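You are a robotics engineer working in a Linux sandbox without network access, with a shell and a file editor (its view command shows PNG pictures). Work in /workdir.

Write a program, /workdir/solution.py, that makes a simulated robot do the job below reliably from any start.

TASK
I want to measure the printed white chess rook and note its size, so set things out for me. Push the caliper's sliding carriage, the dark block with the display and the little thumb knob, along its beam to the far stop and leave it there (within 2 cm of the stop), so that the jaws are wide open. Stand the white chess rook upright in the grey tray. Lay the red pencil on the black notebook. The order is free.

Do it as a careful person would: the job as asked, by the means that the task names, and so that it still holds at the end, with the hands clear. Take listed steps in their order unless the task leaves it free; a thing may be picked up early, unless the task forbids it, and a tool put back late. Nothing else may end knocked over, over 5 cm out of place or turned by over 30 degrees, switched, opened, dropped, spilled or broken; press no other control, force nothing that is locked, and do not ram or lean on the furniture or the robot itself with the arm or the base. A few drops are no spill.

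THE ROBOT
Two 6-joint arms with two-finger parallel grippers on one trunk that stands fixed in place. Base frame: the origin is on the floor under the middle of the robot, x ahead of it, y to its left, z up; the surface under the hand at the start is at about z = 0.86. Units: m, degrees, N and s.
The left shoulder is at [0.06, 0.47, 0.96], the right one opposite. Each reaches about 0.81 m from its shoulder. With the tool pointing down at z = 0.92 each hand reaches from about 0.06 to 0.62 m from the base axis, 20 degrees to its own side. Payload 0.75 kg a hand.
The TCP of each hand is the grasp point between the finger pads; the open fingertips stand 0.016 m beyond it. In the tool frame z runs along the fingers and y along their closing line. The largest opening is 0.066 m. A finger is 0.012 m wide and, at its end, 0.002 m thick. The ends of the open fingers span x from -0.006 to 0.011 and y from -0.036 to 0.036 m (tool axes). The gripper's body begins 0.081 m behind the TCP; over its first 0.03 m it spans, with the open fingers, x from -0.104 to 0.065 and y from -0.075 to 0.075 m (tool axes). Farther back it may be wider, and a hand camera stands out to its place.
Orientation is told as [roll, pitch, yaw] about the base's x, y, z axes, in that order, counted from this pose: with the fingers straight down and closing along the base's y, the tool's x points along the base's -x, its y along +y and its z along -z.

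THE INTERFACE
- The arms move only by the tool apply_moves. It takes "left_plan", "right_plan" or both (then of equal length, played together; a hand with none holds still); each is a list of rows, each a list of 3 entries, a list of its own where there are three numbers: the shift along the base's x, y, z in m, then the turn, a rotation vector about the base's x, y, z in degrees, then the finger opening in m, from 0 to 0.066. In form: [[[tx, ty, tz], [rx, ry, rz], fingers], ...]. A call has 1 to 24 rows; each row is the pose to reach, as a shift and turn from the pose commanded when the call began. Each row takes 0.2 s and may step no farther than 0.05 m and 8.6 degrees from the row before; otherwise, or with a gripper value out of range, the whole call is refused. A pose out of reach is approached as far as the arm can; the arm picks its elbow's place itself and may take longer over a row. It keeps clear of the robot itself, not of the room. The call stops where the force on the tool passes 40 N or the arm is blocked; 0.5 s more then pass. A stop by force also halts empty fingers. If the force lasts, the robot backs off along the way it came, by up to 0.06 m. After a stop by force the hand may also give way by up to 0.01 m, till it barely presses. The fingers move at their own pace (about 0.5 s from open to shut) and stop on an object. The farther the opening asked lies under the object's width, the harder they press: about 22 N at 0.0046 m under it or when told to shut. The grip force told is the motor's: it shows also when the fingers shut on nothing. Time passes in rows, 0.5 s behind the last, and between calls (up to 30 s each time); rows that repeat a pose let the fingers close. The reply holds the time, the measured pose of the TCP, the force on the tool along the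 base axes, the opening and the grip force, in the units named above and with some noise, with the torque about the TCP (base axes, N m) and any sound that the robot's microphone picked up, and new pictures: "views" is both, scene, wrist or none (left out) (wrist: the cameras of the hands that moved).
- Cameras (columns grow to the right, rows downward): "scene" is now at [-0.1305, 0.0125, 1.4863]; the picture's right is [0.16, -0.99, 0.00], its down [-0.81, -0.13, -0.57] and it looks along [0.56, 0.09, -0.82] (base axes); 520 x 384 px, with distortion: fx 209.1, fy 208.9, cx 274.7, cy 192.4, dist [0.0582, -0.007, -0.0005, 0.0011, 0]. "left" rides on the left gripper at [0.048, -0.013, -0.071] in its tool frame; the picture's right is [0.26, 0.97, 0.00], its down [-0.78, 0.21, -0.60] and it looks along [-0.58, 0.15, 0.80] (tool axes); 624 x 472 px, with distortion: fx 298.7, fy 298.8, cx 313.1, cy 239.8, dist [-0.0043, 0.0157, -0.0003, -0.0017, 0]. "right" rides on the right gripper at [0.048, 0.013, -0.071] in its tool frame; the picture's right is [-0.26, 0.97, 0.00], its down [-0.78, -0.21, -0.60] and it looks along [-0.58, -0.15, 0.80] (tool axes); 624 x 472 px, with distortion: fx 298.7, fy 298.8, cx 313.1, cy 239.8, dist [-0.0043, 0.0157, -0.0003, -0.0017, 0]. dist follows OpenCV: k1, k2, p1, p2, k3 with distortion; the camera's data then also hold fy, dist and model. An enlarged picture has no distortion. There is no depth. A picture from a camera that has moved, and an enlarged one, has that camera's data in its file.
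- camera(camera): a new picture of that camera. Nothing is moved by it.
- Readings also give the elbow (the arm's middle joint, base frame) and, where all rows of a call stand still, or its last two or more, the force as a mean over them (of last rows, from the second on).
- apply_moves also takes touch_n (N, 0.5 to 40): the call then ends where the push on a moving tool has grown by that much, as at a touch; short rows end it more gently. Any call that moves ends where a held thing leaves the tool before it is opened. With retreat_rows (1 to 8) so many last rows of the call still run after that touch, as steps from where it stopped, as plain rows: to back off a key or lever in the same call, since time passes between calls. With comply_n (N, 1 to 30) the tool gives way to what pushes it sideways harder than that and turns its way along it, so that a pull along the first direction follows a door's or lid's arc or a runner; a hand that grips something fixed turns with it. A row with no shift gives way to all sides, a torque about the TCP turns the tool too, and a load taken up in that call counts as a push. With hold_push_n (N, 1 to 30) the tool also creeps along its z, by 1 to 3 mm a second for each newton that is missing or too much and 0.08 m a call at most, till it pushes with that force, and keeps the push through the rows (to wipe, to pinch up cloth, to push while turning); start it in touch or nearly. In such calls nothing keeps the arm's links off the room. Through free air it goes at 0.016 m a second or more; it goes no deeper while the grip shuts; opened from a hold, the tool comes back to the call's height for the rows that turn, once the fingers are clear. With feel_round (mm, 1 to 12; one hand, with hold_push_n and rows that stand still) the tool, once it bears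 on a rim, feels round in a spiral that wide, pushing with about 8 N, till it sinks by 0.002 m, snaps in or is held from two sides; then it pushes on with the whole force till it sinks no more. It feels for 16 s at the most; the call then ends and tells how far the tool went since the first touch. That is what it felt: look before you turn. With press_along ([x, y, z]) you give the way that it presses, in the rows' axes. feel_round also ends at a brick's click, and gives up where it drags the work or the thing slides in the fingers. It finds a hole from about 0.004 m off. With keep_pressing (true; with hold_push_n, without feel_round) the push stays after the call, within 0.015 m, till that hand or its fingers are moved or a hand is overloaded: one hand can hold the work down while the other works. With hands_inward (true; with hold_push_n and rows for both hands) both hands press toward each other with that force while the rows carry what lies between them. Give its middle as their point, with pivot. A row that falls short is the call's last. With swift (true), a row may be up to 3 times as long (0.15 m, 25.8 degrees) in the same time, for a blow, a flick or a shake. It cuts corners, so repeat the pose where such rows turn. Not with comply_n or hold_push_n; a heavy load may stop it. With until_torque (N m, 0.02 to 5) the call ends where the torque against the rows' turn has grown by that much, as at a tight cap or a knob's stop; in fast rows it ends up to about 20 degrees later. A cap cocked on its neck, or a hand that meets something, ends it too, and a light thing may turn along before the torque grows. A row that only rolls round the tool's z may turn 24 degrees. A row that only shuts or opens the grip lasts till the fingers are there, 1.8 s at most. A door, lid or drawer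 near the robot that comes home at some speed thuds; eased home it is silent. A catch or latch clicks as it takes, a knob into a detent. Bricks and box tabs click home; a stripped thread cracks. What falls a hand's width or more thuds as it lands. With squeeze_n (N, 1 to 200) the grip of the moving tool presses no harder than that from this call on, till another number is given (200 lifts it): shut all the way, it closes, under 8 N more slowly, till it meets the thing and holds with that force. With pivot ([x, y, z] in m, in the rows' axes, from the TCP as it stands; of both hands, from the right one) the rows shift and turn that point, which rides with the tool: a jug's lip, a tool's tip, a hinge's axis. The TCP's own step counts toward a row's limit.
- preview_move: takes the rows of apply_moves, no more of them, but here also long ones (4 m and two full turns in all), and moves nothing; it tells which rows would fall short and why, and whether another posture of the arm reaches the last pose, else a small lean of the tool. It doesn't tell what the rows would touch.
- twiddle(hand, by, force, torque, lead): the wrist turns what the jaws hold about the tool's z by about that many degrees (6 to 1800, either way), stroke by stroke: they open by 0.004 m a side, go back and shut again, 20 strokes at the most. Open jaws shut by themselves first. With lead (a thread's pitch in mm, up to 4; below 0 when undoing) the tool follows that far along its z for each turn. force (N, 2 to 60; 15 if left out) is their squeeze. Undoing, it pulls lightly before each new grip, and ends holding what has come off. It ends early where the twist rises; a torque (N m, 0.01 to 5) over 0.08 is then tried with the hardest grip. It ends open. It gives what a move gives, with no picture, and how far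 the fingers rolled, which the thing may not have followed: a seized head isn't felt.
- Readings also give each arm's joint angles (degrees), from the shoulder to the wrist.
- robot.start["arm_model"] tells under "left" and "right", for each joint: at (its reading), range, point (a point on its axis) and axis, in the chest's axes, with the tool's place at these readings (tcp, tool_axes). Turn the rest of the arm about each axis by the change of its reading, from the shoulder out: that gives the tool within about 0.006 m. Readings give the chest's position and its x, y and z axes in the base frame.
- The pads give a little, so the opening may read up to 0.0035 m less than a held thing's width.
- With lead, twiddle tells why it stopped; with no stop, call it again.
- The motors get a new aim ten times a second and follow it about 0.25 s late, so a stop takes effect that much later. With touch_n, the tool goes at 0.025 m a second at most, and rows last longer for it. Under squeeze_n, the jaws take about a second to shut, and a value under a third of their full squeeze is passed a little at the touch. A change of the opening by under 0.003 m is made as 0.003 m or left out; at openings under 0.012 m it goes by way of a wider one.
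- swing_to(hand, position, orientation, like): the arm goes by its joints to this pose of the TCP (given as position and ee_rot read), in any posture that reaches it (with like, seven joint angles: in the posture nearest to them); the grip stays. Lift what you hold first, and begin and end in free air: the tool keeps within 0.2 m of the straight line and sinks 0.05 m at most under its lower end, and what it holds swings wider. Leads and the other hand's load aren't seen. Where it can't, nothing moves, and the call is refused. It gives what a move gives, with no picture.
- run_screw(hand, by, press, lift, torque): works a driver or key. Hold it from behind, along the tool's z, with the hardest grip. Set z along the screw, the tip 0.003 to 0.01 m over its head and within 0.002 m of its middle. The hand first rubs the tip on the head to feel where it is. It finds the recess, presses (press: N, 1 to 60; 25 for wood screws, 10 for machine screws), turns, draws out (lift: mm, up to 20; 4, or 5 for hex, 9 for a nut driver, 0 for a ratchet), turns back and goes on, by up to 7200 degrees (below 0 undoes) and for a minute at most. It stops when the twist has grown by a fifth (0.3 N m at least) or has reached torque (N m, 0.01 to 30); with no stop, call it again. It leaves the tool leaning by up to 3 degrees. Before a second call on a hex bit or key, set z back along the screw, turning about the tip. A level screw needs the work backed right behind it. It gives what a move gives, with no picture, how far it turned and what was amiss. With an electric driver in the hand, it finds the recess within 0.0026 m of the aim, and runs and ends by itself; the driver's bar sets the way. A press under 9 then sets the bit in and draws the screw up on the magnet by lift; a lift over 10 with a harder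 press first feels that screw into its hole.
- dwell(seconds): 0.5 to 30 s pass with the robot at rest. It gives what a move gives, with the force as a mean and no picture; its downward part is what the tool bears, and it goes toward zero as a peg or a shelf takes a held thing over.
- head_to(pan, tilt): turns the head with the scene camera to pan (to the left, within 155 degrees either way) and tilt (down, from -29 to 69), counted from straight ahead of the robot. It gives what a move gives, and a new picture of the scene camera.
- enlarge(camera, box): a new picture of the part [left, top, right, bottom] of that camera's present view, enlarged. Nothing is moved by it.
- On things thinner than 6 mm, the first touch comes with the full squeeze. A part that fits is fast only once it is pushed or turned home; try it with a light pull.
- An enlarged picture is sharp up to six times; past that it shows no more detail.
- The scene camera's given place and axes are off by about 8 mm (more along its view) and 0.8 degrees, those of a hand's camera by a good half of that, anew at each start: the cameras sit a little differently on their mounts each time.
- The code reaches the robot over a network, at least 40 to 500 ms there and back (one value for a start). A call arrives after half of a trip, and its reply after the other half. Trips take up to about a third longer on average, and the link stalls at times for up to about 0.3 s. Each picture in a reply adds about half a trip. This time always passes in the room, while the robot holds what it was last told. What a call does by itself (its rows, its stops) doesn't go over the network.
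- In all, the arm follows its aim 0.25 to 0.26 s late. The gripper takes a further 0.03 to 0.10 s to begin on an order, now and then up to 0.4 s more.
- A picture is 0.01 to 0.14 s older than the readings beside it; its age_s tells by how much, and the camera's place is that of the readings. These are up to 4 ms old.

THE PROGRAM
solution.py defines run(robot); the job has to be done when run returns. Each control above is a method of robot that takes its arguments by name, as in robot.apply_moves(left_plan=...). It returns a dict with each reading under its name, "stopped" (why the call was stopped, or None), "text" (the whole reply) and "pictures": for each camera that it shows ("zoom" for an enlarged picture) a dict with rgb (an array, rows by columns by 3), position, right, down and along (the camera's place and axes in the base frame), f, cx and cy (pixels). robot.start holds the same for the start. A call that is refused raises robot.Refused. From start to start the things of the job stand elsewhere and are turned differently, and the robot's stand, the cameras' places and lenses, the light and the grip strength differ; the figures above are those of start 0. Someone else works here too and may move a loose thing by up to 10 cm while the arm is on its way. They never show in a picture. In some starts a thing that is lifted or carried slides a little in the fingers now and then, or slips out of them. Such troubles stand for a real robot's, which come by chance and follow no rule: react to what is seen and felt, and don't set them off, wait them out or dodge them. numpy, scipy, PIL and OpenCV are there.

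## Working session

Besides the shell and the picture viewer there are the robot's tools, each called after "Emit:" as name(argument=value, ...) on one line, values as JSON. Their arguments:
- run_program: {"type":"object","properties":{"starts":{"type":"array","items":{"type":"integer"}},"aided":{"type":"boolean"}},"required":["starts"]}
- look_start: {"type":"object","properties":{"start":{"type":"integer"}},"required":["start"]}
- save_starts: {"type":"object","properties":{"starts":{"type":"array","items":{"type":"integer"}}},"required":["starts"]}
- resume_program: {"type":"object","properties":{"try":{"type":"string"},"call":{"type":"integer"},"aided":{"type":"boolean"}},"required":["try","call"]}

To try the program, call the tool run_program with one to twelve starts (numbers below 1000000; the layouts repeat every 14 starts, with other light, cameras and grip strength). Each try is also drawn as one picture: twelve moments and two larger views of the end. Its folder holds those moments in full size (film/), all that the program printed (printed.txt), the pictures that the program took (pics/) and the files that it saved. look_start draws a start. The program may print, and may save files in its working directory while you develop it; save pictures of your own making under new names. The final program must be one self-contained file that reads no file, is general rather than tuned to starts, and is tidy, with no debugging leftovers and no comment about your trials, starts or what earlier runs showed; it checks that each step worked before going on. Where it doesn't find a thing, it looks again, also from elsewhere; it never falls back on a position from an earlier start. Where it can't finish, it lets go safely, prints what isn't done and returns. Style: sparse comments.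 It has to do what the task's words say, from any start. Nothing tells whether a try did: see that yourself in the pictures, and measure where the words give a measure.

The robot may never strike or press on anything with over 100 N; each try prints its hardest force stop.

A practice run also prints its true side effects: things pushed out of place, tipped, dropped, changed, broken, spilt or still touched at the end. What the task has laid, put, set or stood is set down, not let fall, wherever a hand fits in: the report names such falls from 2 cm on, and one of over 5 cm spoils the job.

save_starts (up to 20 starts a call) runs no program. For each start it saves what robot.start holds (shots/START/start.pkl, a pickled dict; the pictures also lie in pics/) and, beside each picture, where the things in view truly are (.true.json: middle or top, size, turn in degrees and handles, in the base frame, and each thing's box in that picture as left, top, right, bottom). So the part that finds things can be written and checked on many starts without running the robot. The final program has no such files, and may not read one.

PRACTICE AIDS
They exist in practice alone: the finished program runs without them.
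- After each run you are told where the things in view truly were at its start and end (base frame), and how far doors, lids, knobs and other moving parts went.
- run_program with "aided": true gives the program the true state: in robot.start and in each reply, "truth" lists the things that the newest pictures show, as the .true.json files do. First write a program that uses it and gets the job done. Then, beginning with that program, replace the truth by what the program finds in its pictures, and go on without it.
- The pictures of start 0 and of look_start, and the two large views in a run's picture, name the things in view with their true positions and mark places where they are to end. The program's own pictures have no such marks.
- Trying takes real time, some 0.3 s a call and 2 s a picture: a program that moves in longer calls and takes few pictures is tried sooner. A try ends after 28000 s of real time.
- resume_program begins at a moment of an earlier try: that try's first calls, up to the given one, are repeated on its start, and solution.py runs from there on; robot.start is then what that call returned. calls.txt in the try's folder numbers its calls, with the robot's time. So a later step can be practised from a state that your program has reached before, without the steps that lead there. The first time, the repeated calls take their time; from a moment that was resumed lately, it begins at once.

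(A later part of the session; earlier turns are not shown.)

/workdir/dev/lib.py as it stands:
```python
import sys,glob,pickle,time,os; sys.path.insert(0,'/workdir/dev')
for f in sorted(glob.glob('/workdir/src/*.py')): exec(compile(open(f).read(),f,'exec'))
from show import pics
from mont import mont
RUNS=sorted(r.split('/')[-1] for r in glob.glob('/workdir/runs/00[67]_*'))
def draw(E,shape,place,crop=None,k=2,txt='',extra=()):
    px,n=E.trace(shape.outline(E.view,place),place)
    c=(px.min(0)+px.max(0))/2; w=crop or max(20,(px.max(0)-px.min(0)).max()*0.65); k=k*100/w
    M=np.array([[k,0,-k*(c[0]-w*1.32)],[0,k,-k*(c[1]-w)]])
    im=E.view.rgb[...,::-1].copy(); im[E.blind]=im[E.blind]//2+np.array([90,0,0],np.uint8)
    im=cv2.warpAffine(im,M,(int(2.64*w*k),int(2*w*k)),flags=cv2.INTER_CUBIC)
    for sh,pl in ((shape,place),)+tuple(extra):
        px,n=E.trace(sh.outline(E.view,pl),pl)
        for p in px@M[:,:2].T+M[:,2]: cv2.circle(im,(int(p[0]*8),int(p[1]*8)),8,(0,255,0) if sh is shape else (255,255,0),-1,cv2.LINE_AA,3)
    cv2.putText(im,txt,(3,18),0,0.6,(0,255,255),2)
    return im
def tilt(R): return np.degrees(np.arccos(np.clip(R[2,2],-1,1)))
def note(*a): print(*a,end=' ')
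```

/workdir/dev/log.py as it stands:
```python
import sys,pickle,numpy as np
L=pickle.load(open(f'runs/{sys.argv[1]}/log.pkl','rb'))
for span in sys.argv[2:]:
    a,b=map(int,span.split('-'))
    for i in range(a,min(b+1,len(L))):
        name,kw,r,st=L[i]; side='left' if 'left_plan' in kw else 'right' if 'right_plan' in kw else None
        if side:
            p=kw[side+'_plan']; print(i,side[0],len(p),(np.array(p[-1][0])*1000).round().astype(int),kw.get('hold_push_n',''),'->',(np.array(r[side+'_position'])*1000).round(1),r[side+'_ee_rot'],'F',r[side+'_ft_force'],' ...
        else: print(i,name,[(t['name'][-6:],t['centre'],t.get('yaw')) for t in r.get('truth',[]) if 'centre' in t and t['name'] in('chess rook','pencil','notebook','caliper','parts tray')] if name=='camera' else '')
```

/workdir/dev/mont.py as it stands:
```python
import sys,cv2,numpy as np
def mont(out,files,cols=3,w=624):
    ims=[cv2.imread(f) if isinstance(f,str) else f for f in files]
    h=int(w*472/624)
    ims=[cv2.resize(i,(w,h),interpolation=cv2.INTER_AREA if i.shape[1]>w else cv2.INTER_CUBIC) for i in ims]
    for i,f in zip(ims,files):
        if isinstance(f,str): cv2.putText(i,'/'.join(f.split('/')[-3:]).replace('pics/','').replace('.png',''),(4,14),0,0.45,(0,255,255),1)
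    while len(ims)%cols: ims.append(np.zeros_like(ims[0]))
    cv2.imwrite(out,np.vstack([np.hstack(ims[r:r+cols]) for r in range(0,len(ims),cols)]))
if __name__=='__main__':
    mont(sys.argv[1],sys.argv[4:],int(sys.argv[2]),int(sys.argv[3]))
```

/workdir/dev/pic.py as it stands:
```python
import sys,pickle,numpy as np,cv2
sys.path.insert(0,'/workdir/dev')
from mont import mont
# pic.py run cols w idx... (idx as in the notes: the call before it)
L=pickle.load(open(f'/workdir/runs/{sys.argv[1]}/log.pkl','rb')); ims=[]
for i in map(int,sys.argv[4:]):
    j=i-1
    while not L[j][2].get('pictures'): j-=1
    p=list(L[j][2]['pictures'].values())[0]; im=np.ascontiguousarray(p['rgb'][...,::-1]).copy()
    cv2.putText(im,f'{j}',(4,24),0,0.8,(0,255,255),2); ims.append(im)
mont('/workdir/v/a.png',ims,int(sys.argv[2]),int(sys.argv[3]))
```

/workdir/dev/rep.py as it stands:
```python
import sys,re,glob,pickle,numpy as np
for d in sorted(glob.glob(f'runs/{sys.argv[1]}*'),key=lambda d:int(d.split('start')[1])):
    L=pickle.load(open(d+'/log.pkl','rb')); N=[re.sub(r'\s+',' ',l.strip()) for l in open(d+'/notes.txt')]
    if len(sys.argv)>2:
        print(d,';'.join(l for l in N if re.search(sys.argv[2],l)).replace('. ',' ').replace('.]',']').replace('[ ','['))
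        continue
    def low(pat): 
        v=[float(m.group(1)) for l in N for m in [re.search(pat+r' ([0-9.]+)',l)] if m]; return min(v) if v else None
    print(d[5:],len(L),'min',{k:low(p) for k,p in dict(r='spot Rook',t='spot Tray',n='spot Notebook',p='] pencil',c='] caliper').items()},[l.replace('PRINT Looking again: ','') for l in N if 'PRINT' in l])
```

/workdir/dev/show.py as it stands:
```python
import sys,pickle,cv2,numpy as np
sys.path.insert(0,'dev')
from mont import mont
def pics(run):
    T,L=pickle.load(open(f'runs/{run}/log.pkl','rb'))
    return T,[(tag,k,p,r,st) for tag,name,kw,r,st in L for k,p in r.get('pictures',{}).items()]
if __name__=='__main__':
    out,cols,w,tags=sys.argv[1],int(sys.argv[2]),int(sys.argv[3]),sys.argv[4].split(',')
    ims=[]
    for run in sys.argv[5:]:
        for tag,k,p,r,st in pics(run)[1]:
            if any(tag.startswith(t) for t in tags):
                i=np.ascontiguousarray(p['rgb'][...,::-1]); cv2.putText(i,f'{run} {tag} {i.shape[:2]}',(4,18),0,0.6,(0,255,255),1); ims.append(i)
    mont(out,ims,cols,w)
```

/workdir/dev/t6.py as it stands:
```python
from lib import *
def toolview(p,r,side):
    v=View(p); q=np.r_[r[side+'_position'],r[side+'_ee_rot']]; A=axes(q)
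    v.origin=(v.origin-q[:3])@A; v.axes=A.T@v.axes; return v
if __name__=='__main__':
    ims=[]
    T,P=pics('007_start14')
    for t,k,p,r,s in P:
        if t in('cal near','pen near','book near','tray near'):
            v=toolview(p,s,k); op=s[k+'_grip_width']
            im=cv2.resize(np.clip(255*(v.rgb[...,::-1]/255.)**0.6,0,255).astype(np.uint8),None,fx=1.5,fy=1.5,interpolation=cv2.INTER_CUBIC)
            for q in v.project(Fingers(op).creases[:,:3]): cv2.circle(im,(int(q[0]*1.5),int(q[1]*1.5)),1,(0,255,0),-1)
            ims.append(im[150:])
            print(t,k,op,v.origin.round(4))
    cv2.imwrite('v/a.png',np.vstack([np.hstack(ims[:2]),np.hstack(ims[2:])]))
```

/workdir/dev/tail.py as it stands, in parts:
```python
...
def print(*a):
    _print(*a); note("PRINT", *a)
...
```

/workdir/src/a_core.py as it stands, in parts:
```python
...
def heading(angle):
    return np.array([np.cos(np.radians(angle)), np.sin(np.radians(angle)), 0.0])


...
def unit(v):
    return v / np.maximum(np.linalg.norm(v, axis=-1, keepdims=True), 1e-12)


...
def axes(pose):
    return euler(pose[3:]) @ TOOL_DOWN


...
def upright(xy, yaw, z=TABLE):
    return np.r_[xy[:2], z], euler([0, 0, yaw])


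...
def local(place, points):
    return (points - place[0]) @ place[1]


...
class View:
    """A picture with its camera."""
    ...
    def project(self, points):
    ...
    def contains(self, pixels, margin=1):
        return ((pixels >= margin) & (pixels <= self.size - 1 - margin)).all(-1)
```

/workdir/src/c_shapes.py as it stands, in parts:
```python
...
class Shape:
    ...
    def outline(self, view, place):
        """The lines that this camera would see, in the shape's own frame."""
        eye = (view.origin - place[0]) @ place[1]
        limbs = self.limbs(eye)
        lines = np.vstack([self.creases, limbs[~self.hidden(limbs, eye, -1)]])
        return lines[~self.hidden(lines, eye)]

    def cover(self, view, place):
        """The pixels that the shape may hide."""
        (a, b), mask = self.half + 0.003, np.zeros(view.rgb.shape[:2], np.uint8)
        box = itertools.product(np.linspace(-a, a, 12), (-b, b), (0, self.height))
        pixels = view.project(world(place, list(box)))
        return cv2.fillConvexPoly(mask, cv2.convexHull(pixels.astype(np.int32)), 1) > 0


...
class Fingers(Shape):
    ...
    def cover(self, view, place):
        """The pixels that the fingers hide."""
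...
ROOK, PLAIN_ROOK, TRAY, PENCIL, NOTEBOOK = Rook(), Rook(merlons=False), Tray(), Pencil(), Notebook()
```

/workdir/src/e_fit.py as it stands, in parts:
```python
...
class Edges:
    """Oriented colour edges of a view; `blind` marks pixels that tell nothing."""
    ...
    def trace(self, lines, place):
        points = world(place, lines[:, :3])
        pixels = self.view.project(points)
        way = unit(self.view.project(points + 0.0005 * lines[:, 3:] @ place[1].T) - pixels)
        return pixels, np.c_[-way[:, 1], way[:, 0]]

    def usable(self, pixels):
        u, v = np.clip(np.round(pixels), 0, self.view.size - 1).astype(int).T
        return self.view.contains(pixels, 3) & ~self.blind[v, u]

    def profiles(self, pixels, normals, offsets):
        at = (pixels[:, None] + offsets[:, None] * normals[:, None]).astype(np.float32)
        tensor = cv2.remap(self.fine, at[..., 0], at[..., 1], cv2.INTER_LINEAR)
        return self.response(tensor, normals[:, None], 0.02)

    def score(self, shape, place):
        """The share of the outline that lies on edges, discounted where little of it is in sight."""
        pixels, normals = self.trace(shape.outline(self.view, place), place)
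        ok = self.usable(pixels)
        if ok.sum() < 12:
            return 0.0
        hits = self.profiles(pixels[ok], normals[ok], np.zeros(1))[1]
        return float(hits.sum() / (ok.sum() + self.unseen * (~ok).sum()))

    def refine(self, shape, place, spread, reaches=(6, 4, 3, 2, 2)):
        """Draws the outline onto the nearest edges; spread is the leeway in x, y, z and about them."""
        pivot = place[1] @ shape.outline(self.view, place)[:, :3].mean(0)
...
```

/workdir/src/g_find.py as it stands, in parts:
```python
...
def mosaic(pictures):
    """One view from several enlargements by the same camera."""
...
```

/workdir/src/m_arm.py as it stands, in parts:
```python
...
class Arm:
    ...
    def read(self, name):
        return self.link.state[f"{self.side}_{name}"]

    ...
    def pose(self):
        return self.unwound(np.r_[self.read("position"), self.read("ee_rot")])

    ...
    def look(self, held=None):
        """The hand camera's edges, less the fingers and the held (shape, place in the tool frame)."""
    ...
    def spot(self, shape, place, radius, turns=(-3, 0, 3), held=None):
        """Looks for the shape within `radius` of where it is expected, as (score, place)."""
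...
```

View /workdir/v/a.png

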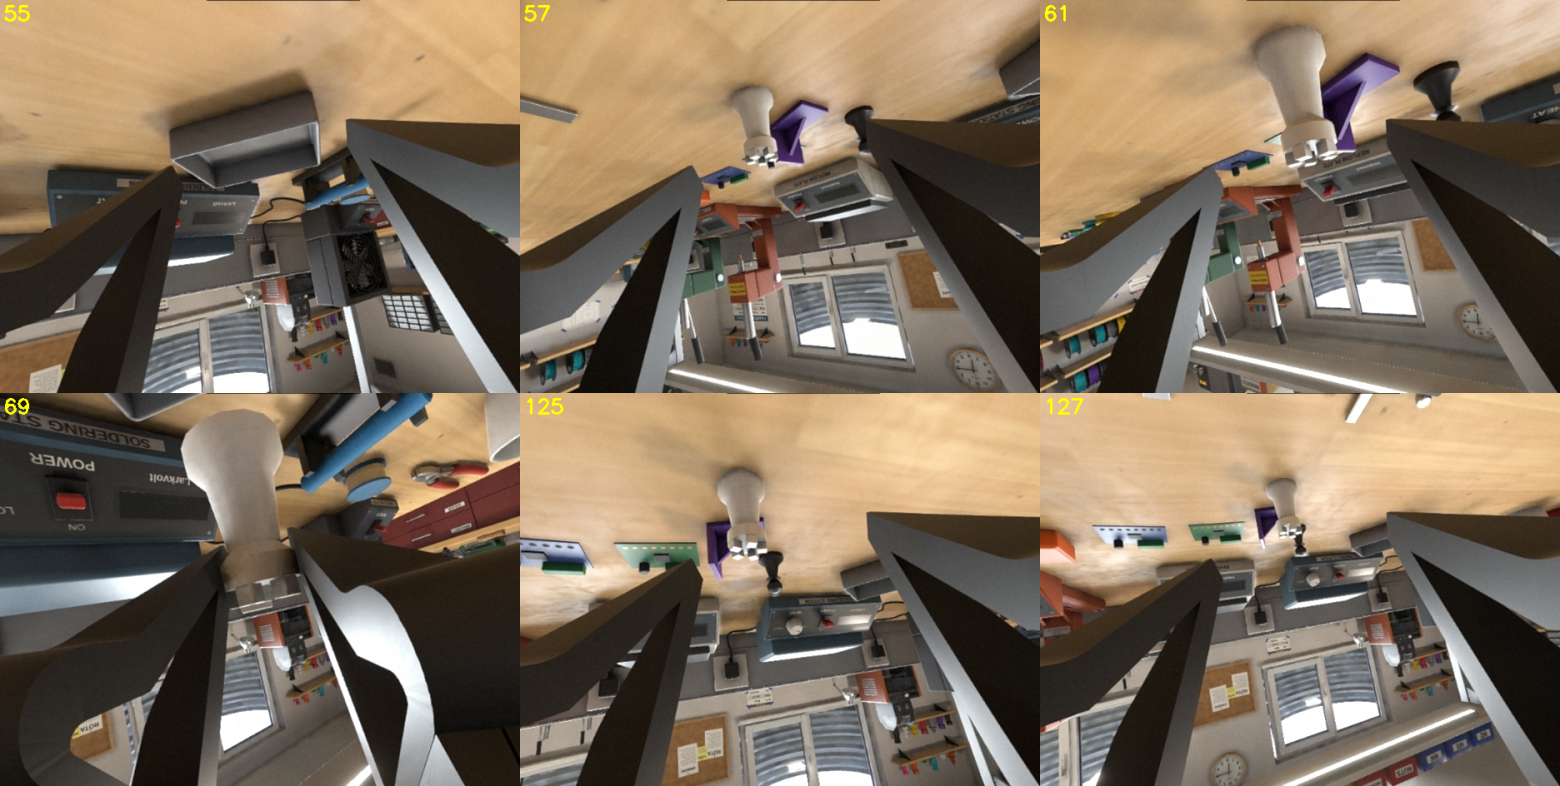

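```bash
cd /workdir && python3 dev/rep.py 009_start13 '.' | cut -c1-1500; echo; python3 dev/rep.py 009_start2 '^.{2,6} (?![NT] |Caliper)' | cut -c1-3000; cat > dev/lib2.py <<'E'
from lib import *
import functools
@functools.lru_cache(3)
def LOG(run): return pickle.load(open(f'/workdir/runs/{run}/log.pkl','rb'))
class FakeLink:
    def __init__(s,state): s.state=state; s.reply=None
    def call(s,name,**kw): return s.reply
def arm_at(run,j):
    L=LOG(run); name,kw,r,st=L[j]; assert name=='camera',name
    link=FakeLink(L[0][2]); arm=Arm(link,kw['camera']); link.state=st; link.reply=r
    return arm
def truth(run,j,name):
    L=LOG(run)
    for i in list(range(j,-1,-1))+list(range(j,len(L))):
        for t in L[i][2].get('truth',[]):
            if t['name']==name and 'centre' in t: return t
def survey_at(run,j):
    L=LOG(run)
    while L[j][0]!='head_to': j-=1
    view=mosaic([L[j+k][2]['pictures']['zoom'] for k in (1,2,3)])
    def zoom(p):
        zs=[]; k=j+4
        while k<len(L) and L[k][0]=='enlarge': zs.append(View(L[k][2]['pictures']['zoom'])); k+=1
        zs=[z for z in zs if z.contains(z.project(p),60)]
        return Edges(zs[0] if zs else view)
    return Edges(view, view.rgb.max(-1) == 0, unseen=1.0), zoom
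E
python3 - <<'E'
import sys; sys.path.insert(0,'/workdir/dev')
from lib2 import *
L=LOG('009_start13'); j=max(i for i,l in enumerate(L) if l[0]=='head_to')
E,z=survey_at('009_start13',j); im=E.view.rgb[...,::-1]; print(im.shape)
cv2.imwrite('v/a.png',im)
E
```

```text
runs/009_start13 [9] N 1.0 0.74;[9] T 0.76 0.51;[9] T 0.76 0.44;[9] T 0.76 0.41;[9] T 0.72 0.33;[9] T 0.72 0.86;[9] Caliper [(0.77, 0.74), (0.53, 0.42), (0.52, 0.27)];[10] Rook 0.42 0.75;[12] caliper 0.77 0.0021 [-1 -7 1];[15] caliper 0.77 0.0021 [4 1 -1];[18] touch 3 1.2 5.5;[19] touch 3 -1.3 10.8;[20] touch 3 -1.2 6.3;[28] caliper 0.79 0.0264 [-0 1 1];[32] touch 3 1.7 5.2;[33] touch 3 -2.6 11.5;[34] touch 3 -2.6 11.3;[45] caliper 0.7 0.118 [3 5 -4];[51] N 1.0 0.75;[51] T 0.76 0.51;[51] T 0.76 0.41;[51] T 0.76 0.44;[51] T 0.72 0.32;[51] T 0.72 0.27;[51] T 0.72 0.86;[51] Caliper [(0.81, 0.75), (0.53, 0.42), (0.52, 0.27)];[52] Rook 0.42 0.76;[52] plan left [-40 -45] 0.0 0.062;[54] spot Tray 0.8 [-12 -1 6];[56] spot Rook 0.78 [-17 70 1];[61] spot Rook 0.24 [12 13 9];[61] PRINT Looking again: the rook is no longer where it was.;[67] N 1.0 0.74;[67] T 0.76 0.51;[67] T 0.76 0.44;[67] T 0.76 0.41;[67] T 0.72 0.32;[67] T 0.72 0.27;[67] T 0.72 0.29;[67] T 0.71 0.22;[67] T 0.71 0.25;[67] T 0.71 0.31;[67] T 0.7 0.29;[67] Caliper [(0.81, 0.74), (0.53, 0.43), (0.52, 0.27)];[68] Rook 0.44 0.78;[68] plan left (0, 0) 180 -25 0.045;[70] spot Notebook 0.78 [-10 -1 12];[72] pencil 0.88 [-2 -6 0];[76] pencil 0.85 [-1 -14 0];[78] pencil 0.82 [-1 -18 0];[84] touch 3 8.8 4.5;[85] touch 3 1.1 6.4;[86] touch 3 -0.2 7.1;[87] touch 3 -0.2 9.1;[88] grip 0.0061 25.2;[92] spot Notebook 0.5 [7 -5 -11];[96] touch 3 6.1 7.1;[97] touch 3 -1.9 7.4;[98] touch 3 -6.2 11.9;[99] touch 3 -6.2 11.2;[107] N 0.93 0.7

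runs/009_start2 [9] N 1.0 0.87;[9] T 0.94 0.84;[10] Rook 0.49 0.43;[11] Rook 0.45 0.73;[13] caliper 0.8 0.0021 [3 -3 -2];[16] caliper 0.79 0.0021 [0 3 -0];[19] touch 3 0.1 6.0;[20] touch 3 -1.5 7.5;[21] touch 3 -1.5 9.8;[29] caliper 0.81 0.0264 [-0 0 -0];[33] touch 3 0.2 6.5;[34] touch 3 -0.7 6.2;[46] caliper 0.72 0.1187 [-4 9 -4];[52] N 1.0 0.88;[52] T 0.94 0.83;[53] Rook 0.45 0.42;[54] Rook 0.45 0.72;[54] plan left [-50 -50] -24.0 0.062;[56] spot Tray 0.83 [-0 13 9];[58] spot Rook 0.59 [2 13 3];[60] spot Rook 0.57 [-3 9 5];[60] PRINT Looking again: the hand's camera doesn't find the rook.;[66] N 1.0 0.88;[66] T 0.93 0.83;[67] Rook 0.45 0.42;[68] Rook 0.44 0.73;[68] plan left (0, -5) 180 -25 0.041;[70] spot Notebook 0.83 [-15 -24 -1];[72] pencil 0.8 [-11 -10 0];[75] pencil 0.83 [-0 -21 0];[78] pencil 0.81 [-3 -20 0];[82] touch 3 4.3 16.4;[83] touch 3 4.2 16.0;[84] grip 0.0056 24.8;[88] spot Notebook 0.62 [-3 32 -3];[93] touch 3 6.4 7.6;[94] touch 3 5.3 10.2;[103] Rook 0.44 0.73;[103] plan left [-50 -50] -24.0 0.062;[105] spot Tray 0.85 [2 11 8];[107] spot Rook 0.6 [2 13 4];[109] spot Rook 0.57 [-2 9 4];[109] PRINT Looking again: the hand's camera doesn't find the rook.;[116] Rook 0.45 0.43;[117] Rook 0.44 0.72;[117] plan left [-50 -50] -24.0 0.062;[119] spot Tray 0.85 [1 12 8];[121] spot Rook 0.64 [2 13 4];[124] spot Rook 0.64 [3 2 1];[126] spot Rook 0.64 [0 0 -0];[133] grip 0.0227 25.2;[136] spot Tray 0.58 [-6 -4 -8];[140] touch 3 -0.5 5.6;[141] touch 3 -3.7 8.2;[142] touch 3 -3.7 8.7;[152] Rook 0.45 0.42;[153] Rook 0.44 0.72;[153] PRINT All done.
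(476, 1245, 3)
```

View /workdir/v/a.png

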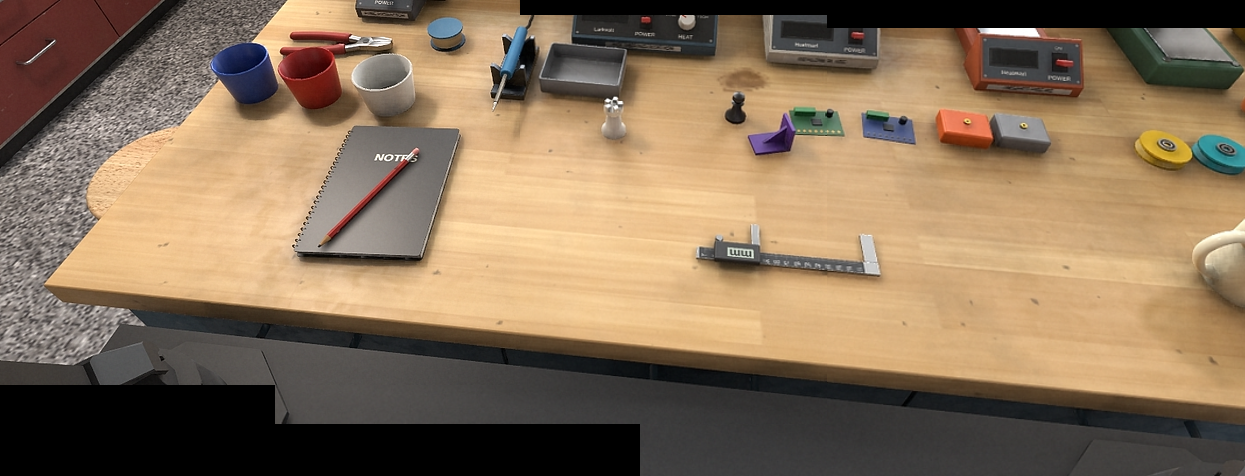

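```bash
cd /workdir && python3 dev/log.py 009_start2 68-98 | cut -c1-220
```

```text
68 l 14 [ 118 -294  -83]  -> [ 313.3  309.1 1089.2] [0.6, -4.1, -14.9] F [-8.8, 7.8, -8.4] g 0.0661 0.2 
69 camera [('s rook', [0.519, -0.071, 0.884], -147.0), ('pencil', [0.429, 0.05, 0.864], 76.0), ('tebook', [0.408, 0.282, 0.866], 114.0)]
70 l 17 [ 113 -210  -78]  -> [ 429.3   99.  1008.8] [-1.0, -5.1, -87.3] F [-19.4, 19.2, -9.3] g 0.0661 0.0 
71 camera [('s rook', [0.519, -0.071, 0.884], -147.0), ('pencil', [0.429, 0.05, 0.864], 76.0), ('tebook', [0.408, 0.282, 0.866], 114.0), ('s tray', [0.636, 0.074, 0.874], 158.0), ('aliper', [0.385, -0.186, 0.862], 91.0)]
72 l 5 [-12 -59 -52]  -> [415.1  40.2 957.2] [-0.3, -5.1, -103.4] F [-20.5, 24.5, -7.6] g 0.0661 0.2 
73 l 4 [  2   0 -35]  -> [416.5  38.4 920. ] [0.1, -5.3, -104.1] F [6.4, -10.1, 4.8] g 0.0301 0.0 
74 camera [('s rook', [0.519, -0.071, 0.884], -147.0), ('pencil', [0.429, 0.05, 0.864], 76.0), ('tebook', [0.408, 0.282, 0.866], 114.0), ('s tray', [0.636, 0.074, 0.874], 158.0), ('aliper', [0.385, -0.186, 0.862], 91.0)]
75 l 3 [  3  -9 -21]  -> [420.5  35.  900.1] [-0.2, -4.8, -102.6] F [-15.1, 19.3, -2.6] g 0.0301 0.1 
76 l 2 [-1 -5 -1]  -> [420.1  28.4 898.6] [0.2, -4.9, -102.2] F [-20.2, 23.3, -3.8] g 0.0301 0.1 
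77 camera [('s rook', [0.519, -0.071, 0.884], -147.0), ('pencil', [0.429, 0.05, 0.864], 76.0), ('tebook', [0.408, 0.282, 0.866], 114.0), ('s tray', [0.636, 0.074, 0.874], 158.0), ('aliper', [0.385, -0.186, 0.862], 91.0)]
78 l 2 [-2 -9 -8]  -> [417.8  21.5 889.8] [0.0, -4.8, -102.2] F [-19.0, 23.1, -2.5] g 0.0301 0.1 
79 l 2 [ 1 -2  1]  -> [419.2  17.7 890.7] [0.2, -5.3, -102.2] F [-20.2, 25.3, -4.4] g 0.0301 0.1 
80 l 2 [-1  2  0]  -> [418.7  17.8 890.7] [0.1, -5.2, -102.3] F [-5.0, 7.8, 0.7] g 0.0301 0.1 
81 l 6 [0 0 0] 3 -> [419.2  17.  881. ] [0.5, -5.4, -102.2] F [14.6, -17.8, 16.4] g 0.0304 1.8 
82 l 6 [0 0 0] 3 -> [419.1  17.1 880.9] [0.6, -5.4, -102.2] F [13.5, -16.1, 16.0] g 0.0304 1.0 
83 l 4 [0 0 0]  -> [417.4  16.2 880.1] [0.5, -5.6, -102.4] F [4.9, -6.5, 13.7] g 0.0056 24.8 
84 l 5 [ 0  0 41]  -> [417.2  17.3 911.3] [-0.1, -5.3, -102.5] F [-21.0, 24.1, -5.4] g 0.0059 24.5 
85 l 2 [ 0 -1 10]  -> [418.5  16.9 922.1] [0.2, -5.3, -102.1] F [-21.5, 24.7, -5.6] g 0.0056 25.3 
86 l 21 [-25 263   5]  -> [392.7 276.7 924.2] [2.3, -3.9, -1.1] F [15.2, -9.2, -0.7] g 0.0056 25.1 
87 camera [('s rook', [0.519, -0.071, 0.884], -147.0), ('pencil', [0.364, 0.282, 0.9], 173.0), ('tebook', [0.396, 0.313, 0.866], 105.0), ('s tray', [0.636, 0.074, 0.874], 158.0)]
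88 l 3 [ 1 19  2]  -> [393.3 295.7 926.2] [-0.3, -4.8, -7.2] F [13.7, -8.8, -1.0] g 0.0056 25.3 
89 l 4 [  0   0 -28]  -> [394.7 297.1 910.8] [-0.8, -7.0, -7.3] F [2.9, -1.1, 8.6] g 0.0056 24.3 
90 l 3 [ -1  -1 -13]  -> [391.5 297.1 894.2] [0.1, -4.6, -7.4] F [-9.7, 6.9, -0.7] g 0.0056 25.2 
91 l 2 [ 2 -1  4]  -> [391.9 296.6 895.1] [0.2, -4.5, -7.4] F [-10.1, 7.1, -1.8] g 0.0056 25.3 
92 l 6 [0 0 0] 3 -> [395.5 294.3 892.4] [-0.1, -5.3, -7.4] F [2.2, -0.1, 7.6] g 0.0056 24.4 
93 l 6 [0 0 0] 3 -> [395.8 294.2 891.3] [-0.1, -5.4, -7.5] F [0.9, -0.4, 10.2] g 0.0056 24.7 
94 l 1 [0 0 5]  -> [395.  294.5 891.5] [0.0, -5.1, -7.5] F [-0.8, 0.4, -1.4] g 0.0056 25.2 
95 l 4 [0 0 0]  -> [394.5 294.5 891.3] [0.0, -5.0, -7.5] F [0.6, -0.7, 1.3] g 0.0196 0.1 
96 l 9 [ -3   0 109]  -> [391.  296.  987.4] [0.8, -3.0, -7.4] F [0.4, -0.4, -9.5] g 0.0196 0.0 
97 l 15 [-191  304  163]  -> [ 201.1  596.2 1163.2] [-1.1, -2.1, -0.2] F [-3.3, -7.3, -12.9] g 0.0661 0.0 
98 head_to 
```

```bash
cd /workdir && ls runs/009_start2/film; sed -n 98,112p runs/009_start2/calls.txt | cut -c1-200; cat runs/009_start2/printed.txt | tail -5; python3 dev/pic.py 009_start2 2 624 70 72 78 88; python3 - <<'E'
import pickle
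L=pickle.load(open('/workdir/runs/009_start2/log.pkl','rb'))
for j in (77,87): print([t for t in L[j][2]['truth'] if t['name'] in('pencil','notebook')])
print(L[86][2]['text'][:1500])
E
```

```text
00_0s.png
01_14s.png
02_42s.png
03_59s.png
04_77s.png
05_96s.png
06_121s.png
07_147s.png
08_175s.png
09_207s.png
10_254s.png
11_280s.png
98 179.7 s head_to
99 179.8 s enlarge
100 179.9 s enlarge
101 180.0 s enlarge
102 188.6 s enlarge
103 194.9 s apply_moves
104 194.9 s camera
105 198.0 s apply_moves
106 198.1 s camera
107 202.3 s apply_moves
108 202.4 s camera
109 207.1 s apply_moves
110 212.1 s apply_moves
111 213.1 s head_to
112 213.2 s enlarge
Looking again: the hand's camera doesn't find the rook.
Looking again: the hand's camera doesn't find the rook.
All done.
[{'name': 'pencil', 'centre': [0.429, 0.05, 0.864], 'size': [0.172, 0.008, 0.008], 'yaw': 76.0, 'tilt': 0, 'foot_top_z': [0.86, 0.868]}, {'name': 'notebook', 'centre': [0.408, 0.282, 0.866], 'size': [0.155, 0.21, 0.013], 'yaw': 114.0, 'tilt': 0, 'foot_top_z': [0.86, 0.873]}]
[{'name': 'pencil', 'centre': [0.364, 0.282, 0.9], 'size': [0.172, 0.008, 0.008], 'yaw': 173.0, 'tilt': 23, 'foot_top_z': [0.87, 0.931]}, {'name': 'notebook', 'centre': [0.396, 0.313, 0.866], 'size': [0.155, 0.21, 0.013], 'yaw': 105.0, 'tilt': 0, 'foot_top_z': [0.86, 0.873]}]
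clock: 161.7
left_position: [0.3927, 0.2767, 0.9242]
left_ee_rot: [2.3, -3.9, -1.1]
left_ft_force: [15.2, -9.2, -0.7]
left_wrist_torque: [0.07, 0.32, 0.06]
left_grip_width: 0.0056
left_grip_force: 25.1
left_joint angles: [32.2, 8.7, 0.0, 105.8, -4.5, 63.4, 33.1]
left_elbow: [0.1482, 0.4139, 1.2469]
right_position: [0.2011, -0.5998, 1.1644]
right_ee_rot: [-1.8, -1.1, 0.2]
right_ft_force: [-0.4, 0.1, -0.4]
right_wrist_torque: [0.02, -0.01, -0.01]
right_grip_width: 0.0658
right_grip_force: 0.0
right_joint angles: [-41.9, -29.0, 0.0, 96.9, -0.7, 110.1, -42.4]
right_elbow: [-0.0101, -0.4081, 1.251]
left joints allow a turn about the tool's z of: [200.0, -140.0]
chest position: [-0.0, -0.0001, 0.96]
chest axes: [[1.0, 0.0, 0.0], [0.0, 1.0, 0.0], [0.0, 0.0, 1.0]]
head pan, tilt: [5.9, 45.1]
```

View /workdir/v/a.png

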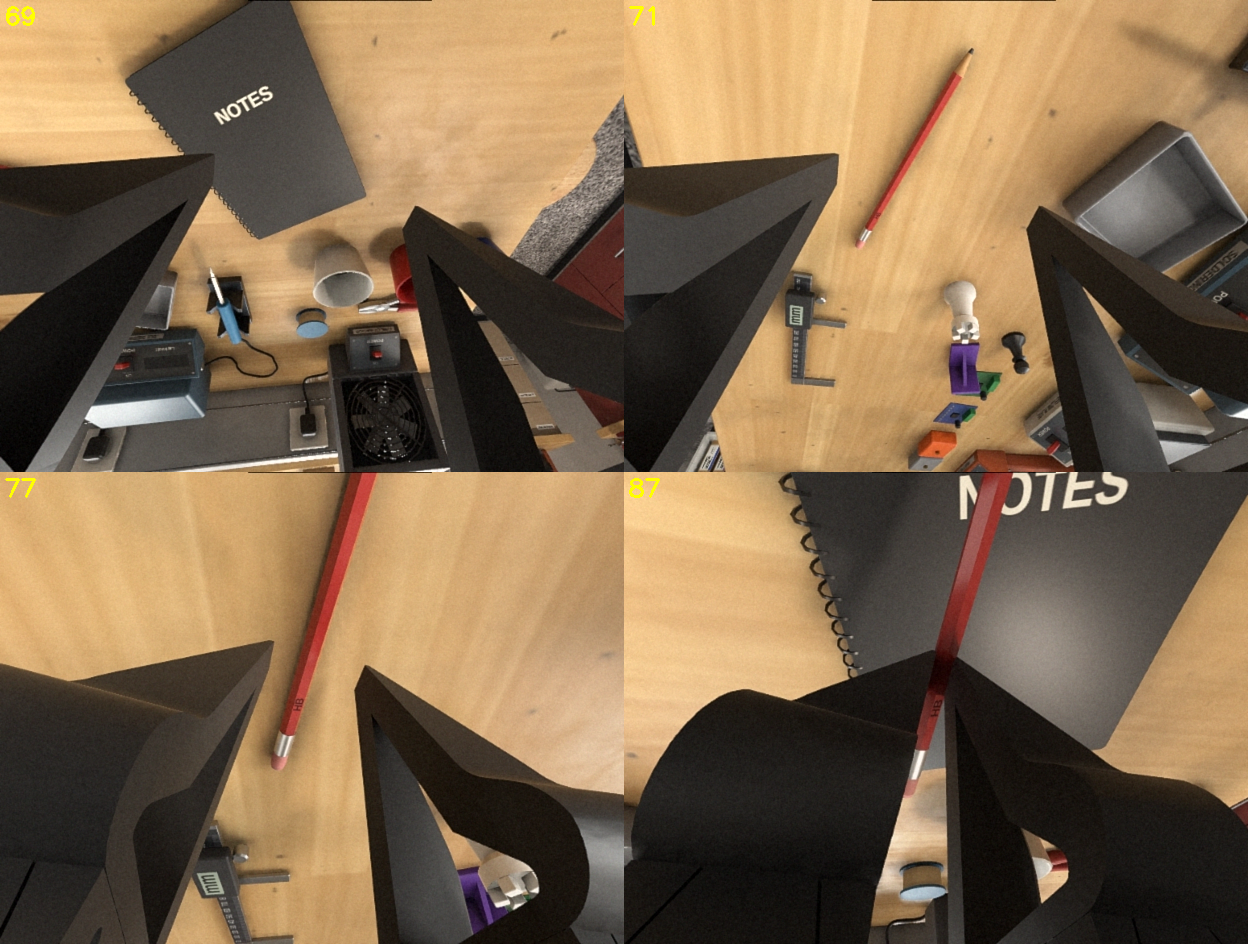

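```bash
cd /workdir && cat > dev/held.py <<'E'
import sys,glob; sys.path.insert(0,'/workdir/dev')
from lib2 import *
for d in sorted(sum((glob.glob(f'runs/{a}*') for a in sys.argv[1:]),[])):
    L=LOG(d[5:]); out=[]
    for j,(name,kw,r,st) in enumerate(L):
        if name=='camera' and st[kw['camera']+'_grip_force']>10:
            s=kw['camera']; pose=np.r_[st[s+'_position'],st[s+'_ee_rot']]
            for t in r.get('truth',[]):
                if t['name'] in('pencil','chess rook') and t['centre'][2]>0.87+0.025*(t['name']!='pencil') and np.linalg.norm(t['centre']-pose[:3])<0.08:
                    out.append(f"{j}:{t['name'][-4:]} tilt{t['tilt']} off{(local((pose[:3],axes(pose)),np.array(t['centre']))*1000).round().astype(int)} w{st[s+'_grip_width']}")
    print(d[5:],'; '.join(out))
E
python3 dev/held.py 008 009
```

```text
008_start0 74:ncil tilt4 off[ 4 -2 13] w0.0061; 106:rook tilt3 off[13  5 19] w0.0234
009_start1 63:rook tilt0 off[19  0 16] w0.0239; 100:ncil tilt4 off[12 -2 13] w0.006
009_start13 91:ncil tilt1 off[19  2 13] w0.0061
009_start2 87:ncil tilt23 off[30  4 22] w0.0056; 135:rook tilt3 off[ 12 -17  14] w0.0227
009_start6 72:rook tilt1 off[ 7 -2 19] w0.023; 109:ncil tilt3 off[11  3 13] w0.0059
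009_start8 69:rook tilt2 off[16  3 17] w0.024; 105:ncil tilt2 off[12 -2 11] w0.0061; 195:rook tilt2 off[16  4 17] w0.0234
```

```bash
cd /workdir && cat > dev/t20.py <<'E'
from lib2 import *
def note(*a): pass
import lib; lib.note=note
ims=[]
for run,j in [('009_start8',57),('009_start8',61),('009_start8',125),('009_start8',127),('009_start2',57),('009_start2',59),('009_start2',123),('009_start2',125)]:
    arm=arm_at(run,j); t=truth(run,j,'chess rook')
    s,p=arm.spot(ROOK,upright(t['centre'],0),0.05,range(0,72,9))
    ims.append(draw(arm.look(),ROOK,p,txt=f'{s:.2f} {tilt(p[1]):.0f}'))
mont('v/a.png',ims,4,390)
E
python3 dev/t20.py
```

```text
(no output)
```

View /workdir/v/a.png

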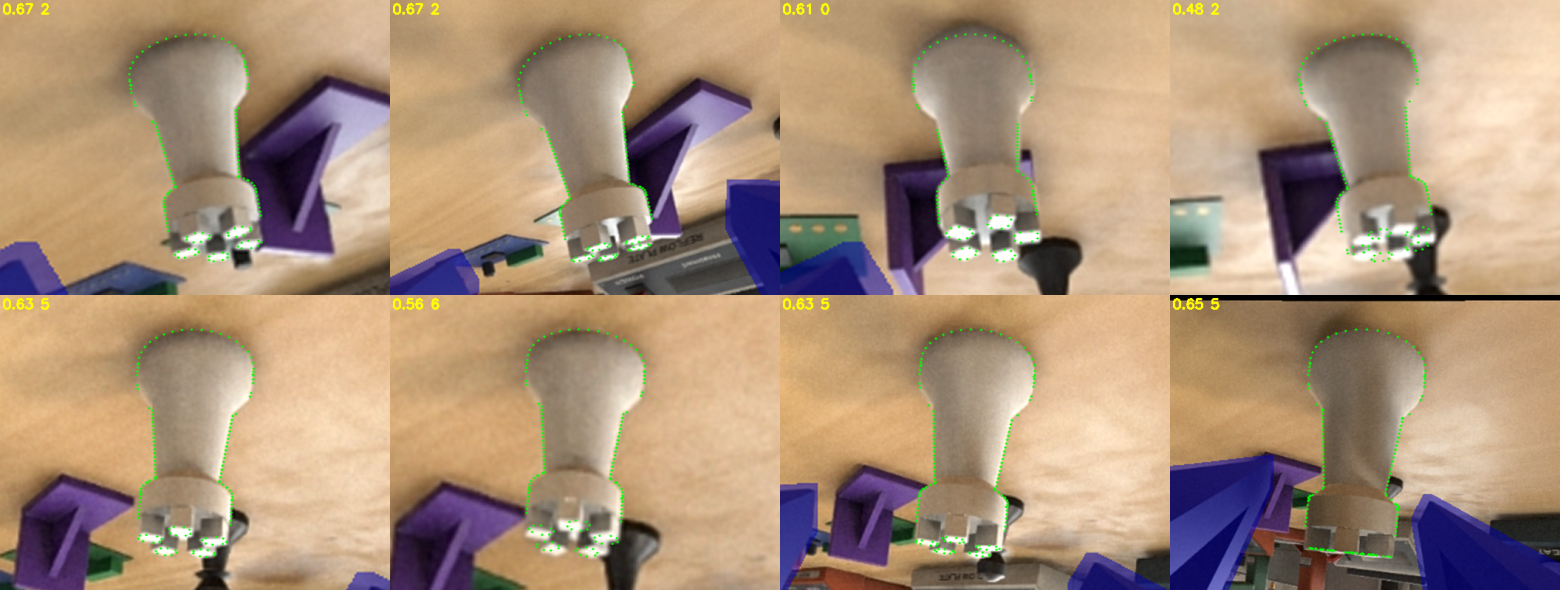

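```bash
cd /workdir && cat dev/t9.py | head -40; python3 - <<'E'
import re
s=open('/workdir/src/e_fit.py').read()
s=s.replace('''        """The share of the outline that lies on edges, discounted where little of it is in sight."""
        pixels, normals = self.trace(shape.outline(self.view, place), place)
        ok = self.usable(pixels)
        if ok.sum() < 12:
            return 0.0
        hits = self.profiles(pixels[ok], normals[ok], np.zeros(1))[1]
        return float(hits.sum() / (ok.sum() + self.unseen * (~ok).sum()))
''','''        """The share of the outline that lies on edges, discounted where little of it is in sight."""
        lines = shape.outline(self.view, place)
        pixels, normals = self.trace(lines, place)
        ok = self.usable(pixels)
        if ok.sum() < 12:
            return 0.0
        weights = 1 - (unit(lines[:, :3] - local(place, self.view.origin)) * lines[:, 3:]).sum(1) ** 2
        hits = self.profiles(pixels[ok], normals[ok], np.zeros(1))[1][:, 0]
        return float(hits @ weights[ok] / (weights @ np.where(ok, 1, self.unseen)))
''')
open('/workdir/src/e_fit.py','w').write(s)
E
cat > dev/t21.py <<'E'
from lib2 import *
import lib; lib.note=lambda *a:None
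for run,j in [('009_start8',57),('009_start8',61),('009_start8',125),('009_start8',127),('009_start2',57),('009_start2',59),('009_start2',123),('009_start2',125),('009_start13',55)]:
    arm=arm_at(run,j); t=truth(run,j,'chess rook')
    s,p=arm.spot(ROOK,upright(t['centre'],0),0.07,range(0,72,9))
    E=arm.look(); E.blind|=ROOK.cover(E.view,p); arm.look=lambda held=None:E
    f=[arm.spot(ROOK,upright(np.array(t['centre'])+0.06*heading(a),0),0.07,range(0,72,9))[0] for a in range(0,360,90)]
    print(run,j,round(s,2),np.round(f,2))
E
python3 dev/t21.py
```

```text
from lib import *
from t6 import toolview
def lens(run,side):
    best=(0,None)
    for t,k,p,r,s in pics(run)[1]:
        s=s or r
        if k==side and s[k+'_grip_width']>0.064 and t in('start','cal far','pen far'):
            E=Edges(toolview(p,s,k)); d=unit(E.view.origin)
            sc,pl=E.locate(Fingers(s[k+'_grip_width']),[(d*q,np.eye(3)) for q in np.arange(-.012,.0121,.002)],0.012,[.005,.005,.005,0,0,0],keep=3)
            if __name__=='__main__': print(run,side,t,round(sc,2),((E.view.origin-pl[0])*1000).round(1))
            if sc>best[0]: best=(sc,E.view.origin-pl[0])
    return best[1]
def handview(p,s,k,L):
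    v=View(p); q=np.r_[s[k+'_position'],s[k+'_ee_rot']]; v.origin=q[:3]+axes(q)@L
    return Edges(v,Fingers(s[k+'_grip_width']).cover(v,(q[:3],axes(q))))
if __name__=='__main__':
    ims=[]
    for run in RUNS[:4]:
        L={k:lens(run,k) for k in SHOULDER}
        for t,k,p,r,s in pics(run)[1]:
            if t in('cal near','pen near','book near','tray near') and run in RUNS[1:3]:
                E=handview(p,s,k,L[k]); im=np.clip(255*(E.view.rgb[...,::-1]/255.)**0.6,0,255).astype(np.uint8); m=E.blind.astype(np.uint8); im[(m-cv2.erode(m,np.ones((3,3))))>0]=(0,255,0); ims.append(im)
    mont('v/a.png',ims,4,400)
009_start8 57 0.73 [0.45 0.39 0.39 0.45]
009_start8 61 0.76 [0.57 0.29 0.4  0.56]
009_start8 125 0.66 [0.   0.35 0.2  0.32]
009_start8 127 0.54 [0.36 0.3  0.4  0.42]
009_start2 57 0.7 [0.37 0.32 0.31 0.51]
009_start2 59 0.62 [0.3  0.3  0.   0.52]
009_start2 123 0.71 [0.48 0.41 0.43 0.47]
009_start2 125 0.63 [0.64 0.45 0.04 0.47]
009_start13 55 0.8 [0.38 0.11 0.   0.4 ]
```

```bash
cd /workdir && python3 dev/log.py 009_start13 52-62 | cut -c1-200 | sed "s/('pencil.*//"; python3 dev/pic.py 009_start13 3 520 54 56 61; grep -n "" runs/009_start13/calls.txt | sed -n 50,64p | tr '\n' ' '
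```

```text
52 l 22 [ 317 -424 -187]  -> [514.5 180.8 960.8] [0.8, -33.9, -14.7] F [-12.2, 10.6, -0.5] g 0.0661 0.0 
53 camera [('s rook', [0.534, -0.009, 0.884], 137.0), 
54 l 10 [ -38 -131    1]  -> [480.3  48.1 958.9] [-0.2, -39.9, -45.3] F [-12.8, 12.9, -1.3] g 0.0661 0.0 
55 camera [('s rook', [0.517, 0.083, 0.884], 136.0), 
56 l 4 [ 7 44 17]  -> [487.6  84.9 960.9] [-0.4, -38.9, -45.3] F [15.3, -14.8, -1.6] g 0.0661 0.0 
57 l 4 [ 14  -7 -23]  -> [498.9  81.9 957.9] [0.4, -41.6, -45.5] F [-3.9, 1.7, 4.5] g 0.0661 0.1 
58 l 4 [  2  -4 -20]  -> [500.4  80.2 934.6] [0.0, -39.8, -45.3] F [-14.7, 11.1, -1.6] g 0.0661 0.0 
59 l 2 [ 1 -2  3]  -> [501.8  78.6 937.8] [-0.1, -39.8, -45.2] F [-10.5, 9.0, 0.9] g 0.0661 0.0 
60 camera [('s rook', [0.517, 0.086, 0.884], 135.0), 
61 l 7 [-16  16  72]  -> [486.5  91.3 987.2] [-0.2, -37.8, -45.3] F [-0.4, -0.1, -9.7] g 0.0661 0.0 
62 l 23 [-286  509  163]  -> [ 200.7  597.2 1177.9] [-0.1, -3.2, 0.0] F [-4.7, -5.8, -12.8] g 0.0661 0.1 
50:50 103.9 s enlarge 51:51 115.0 s enlarge 52:52 121.4 s apply_moves 53:53 121.8 s camera 54:54 125.5 s apply_moves 55:55 125.8 s camera 56:56 130.1 s apply_moves 57:57 131.8 s apply_moves 58:58 133.5 s apply_moves 59:59 134.7 s apply_moves 60:60 135.1 s camera 61:61 138.6 s apply_moves 62:62 144.1 s apply_moves 63:63 145.4 s head_to 64:64 146.0 s enlarge 
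```

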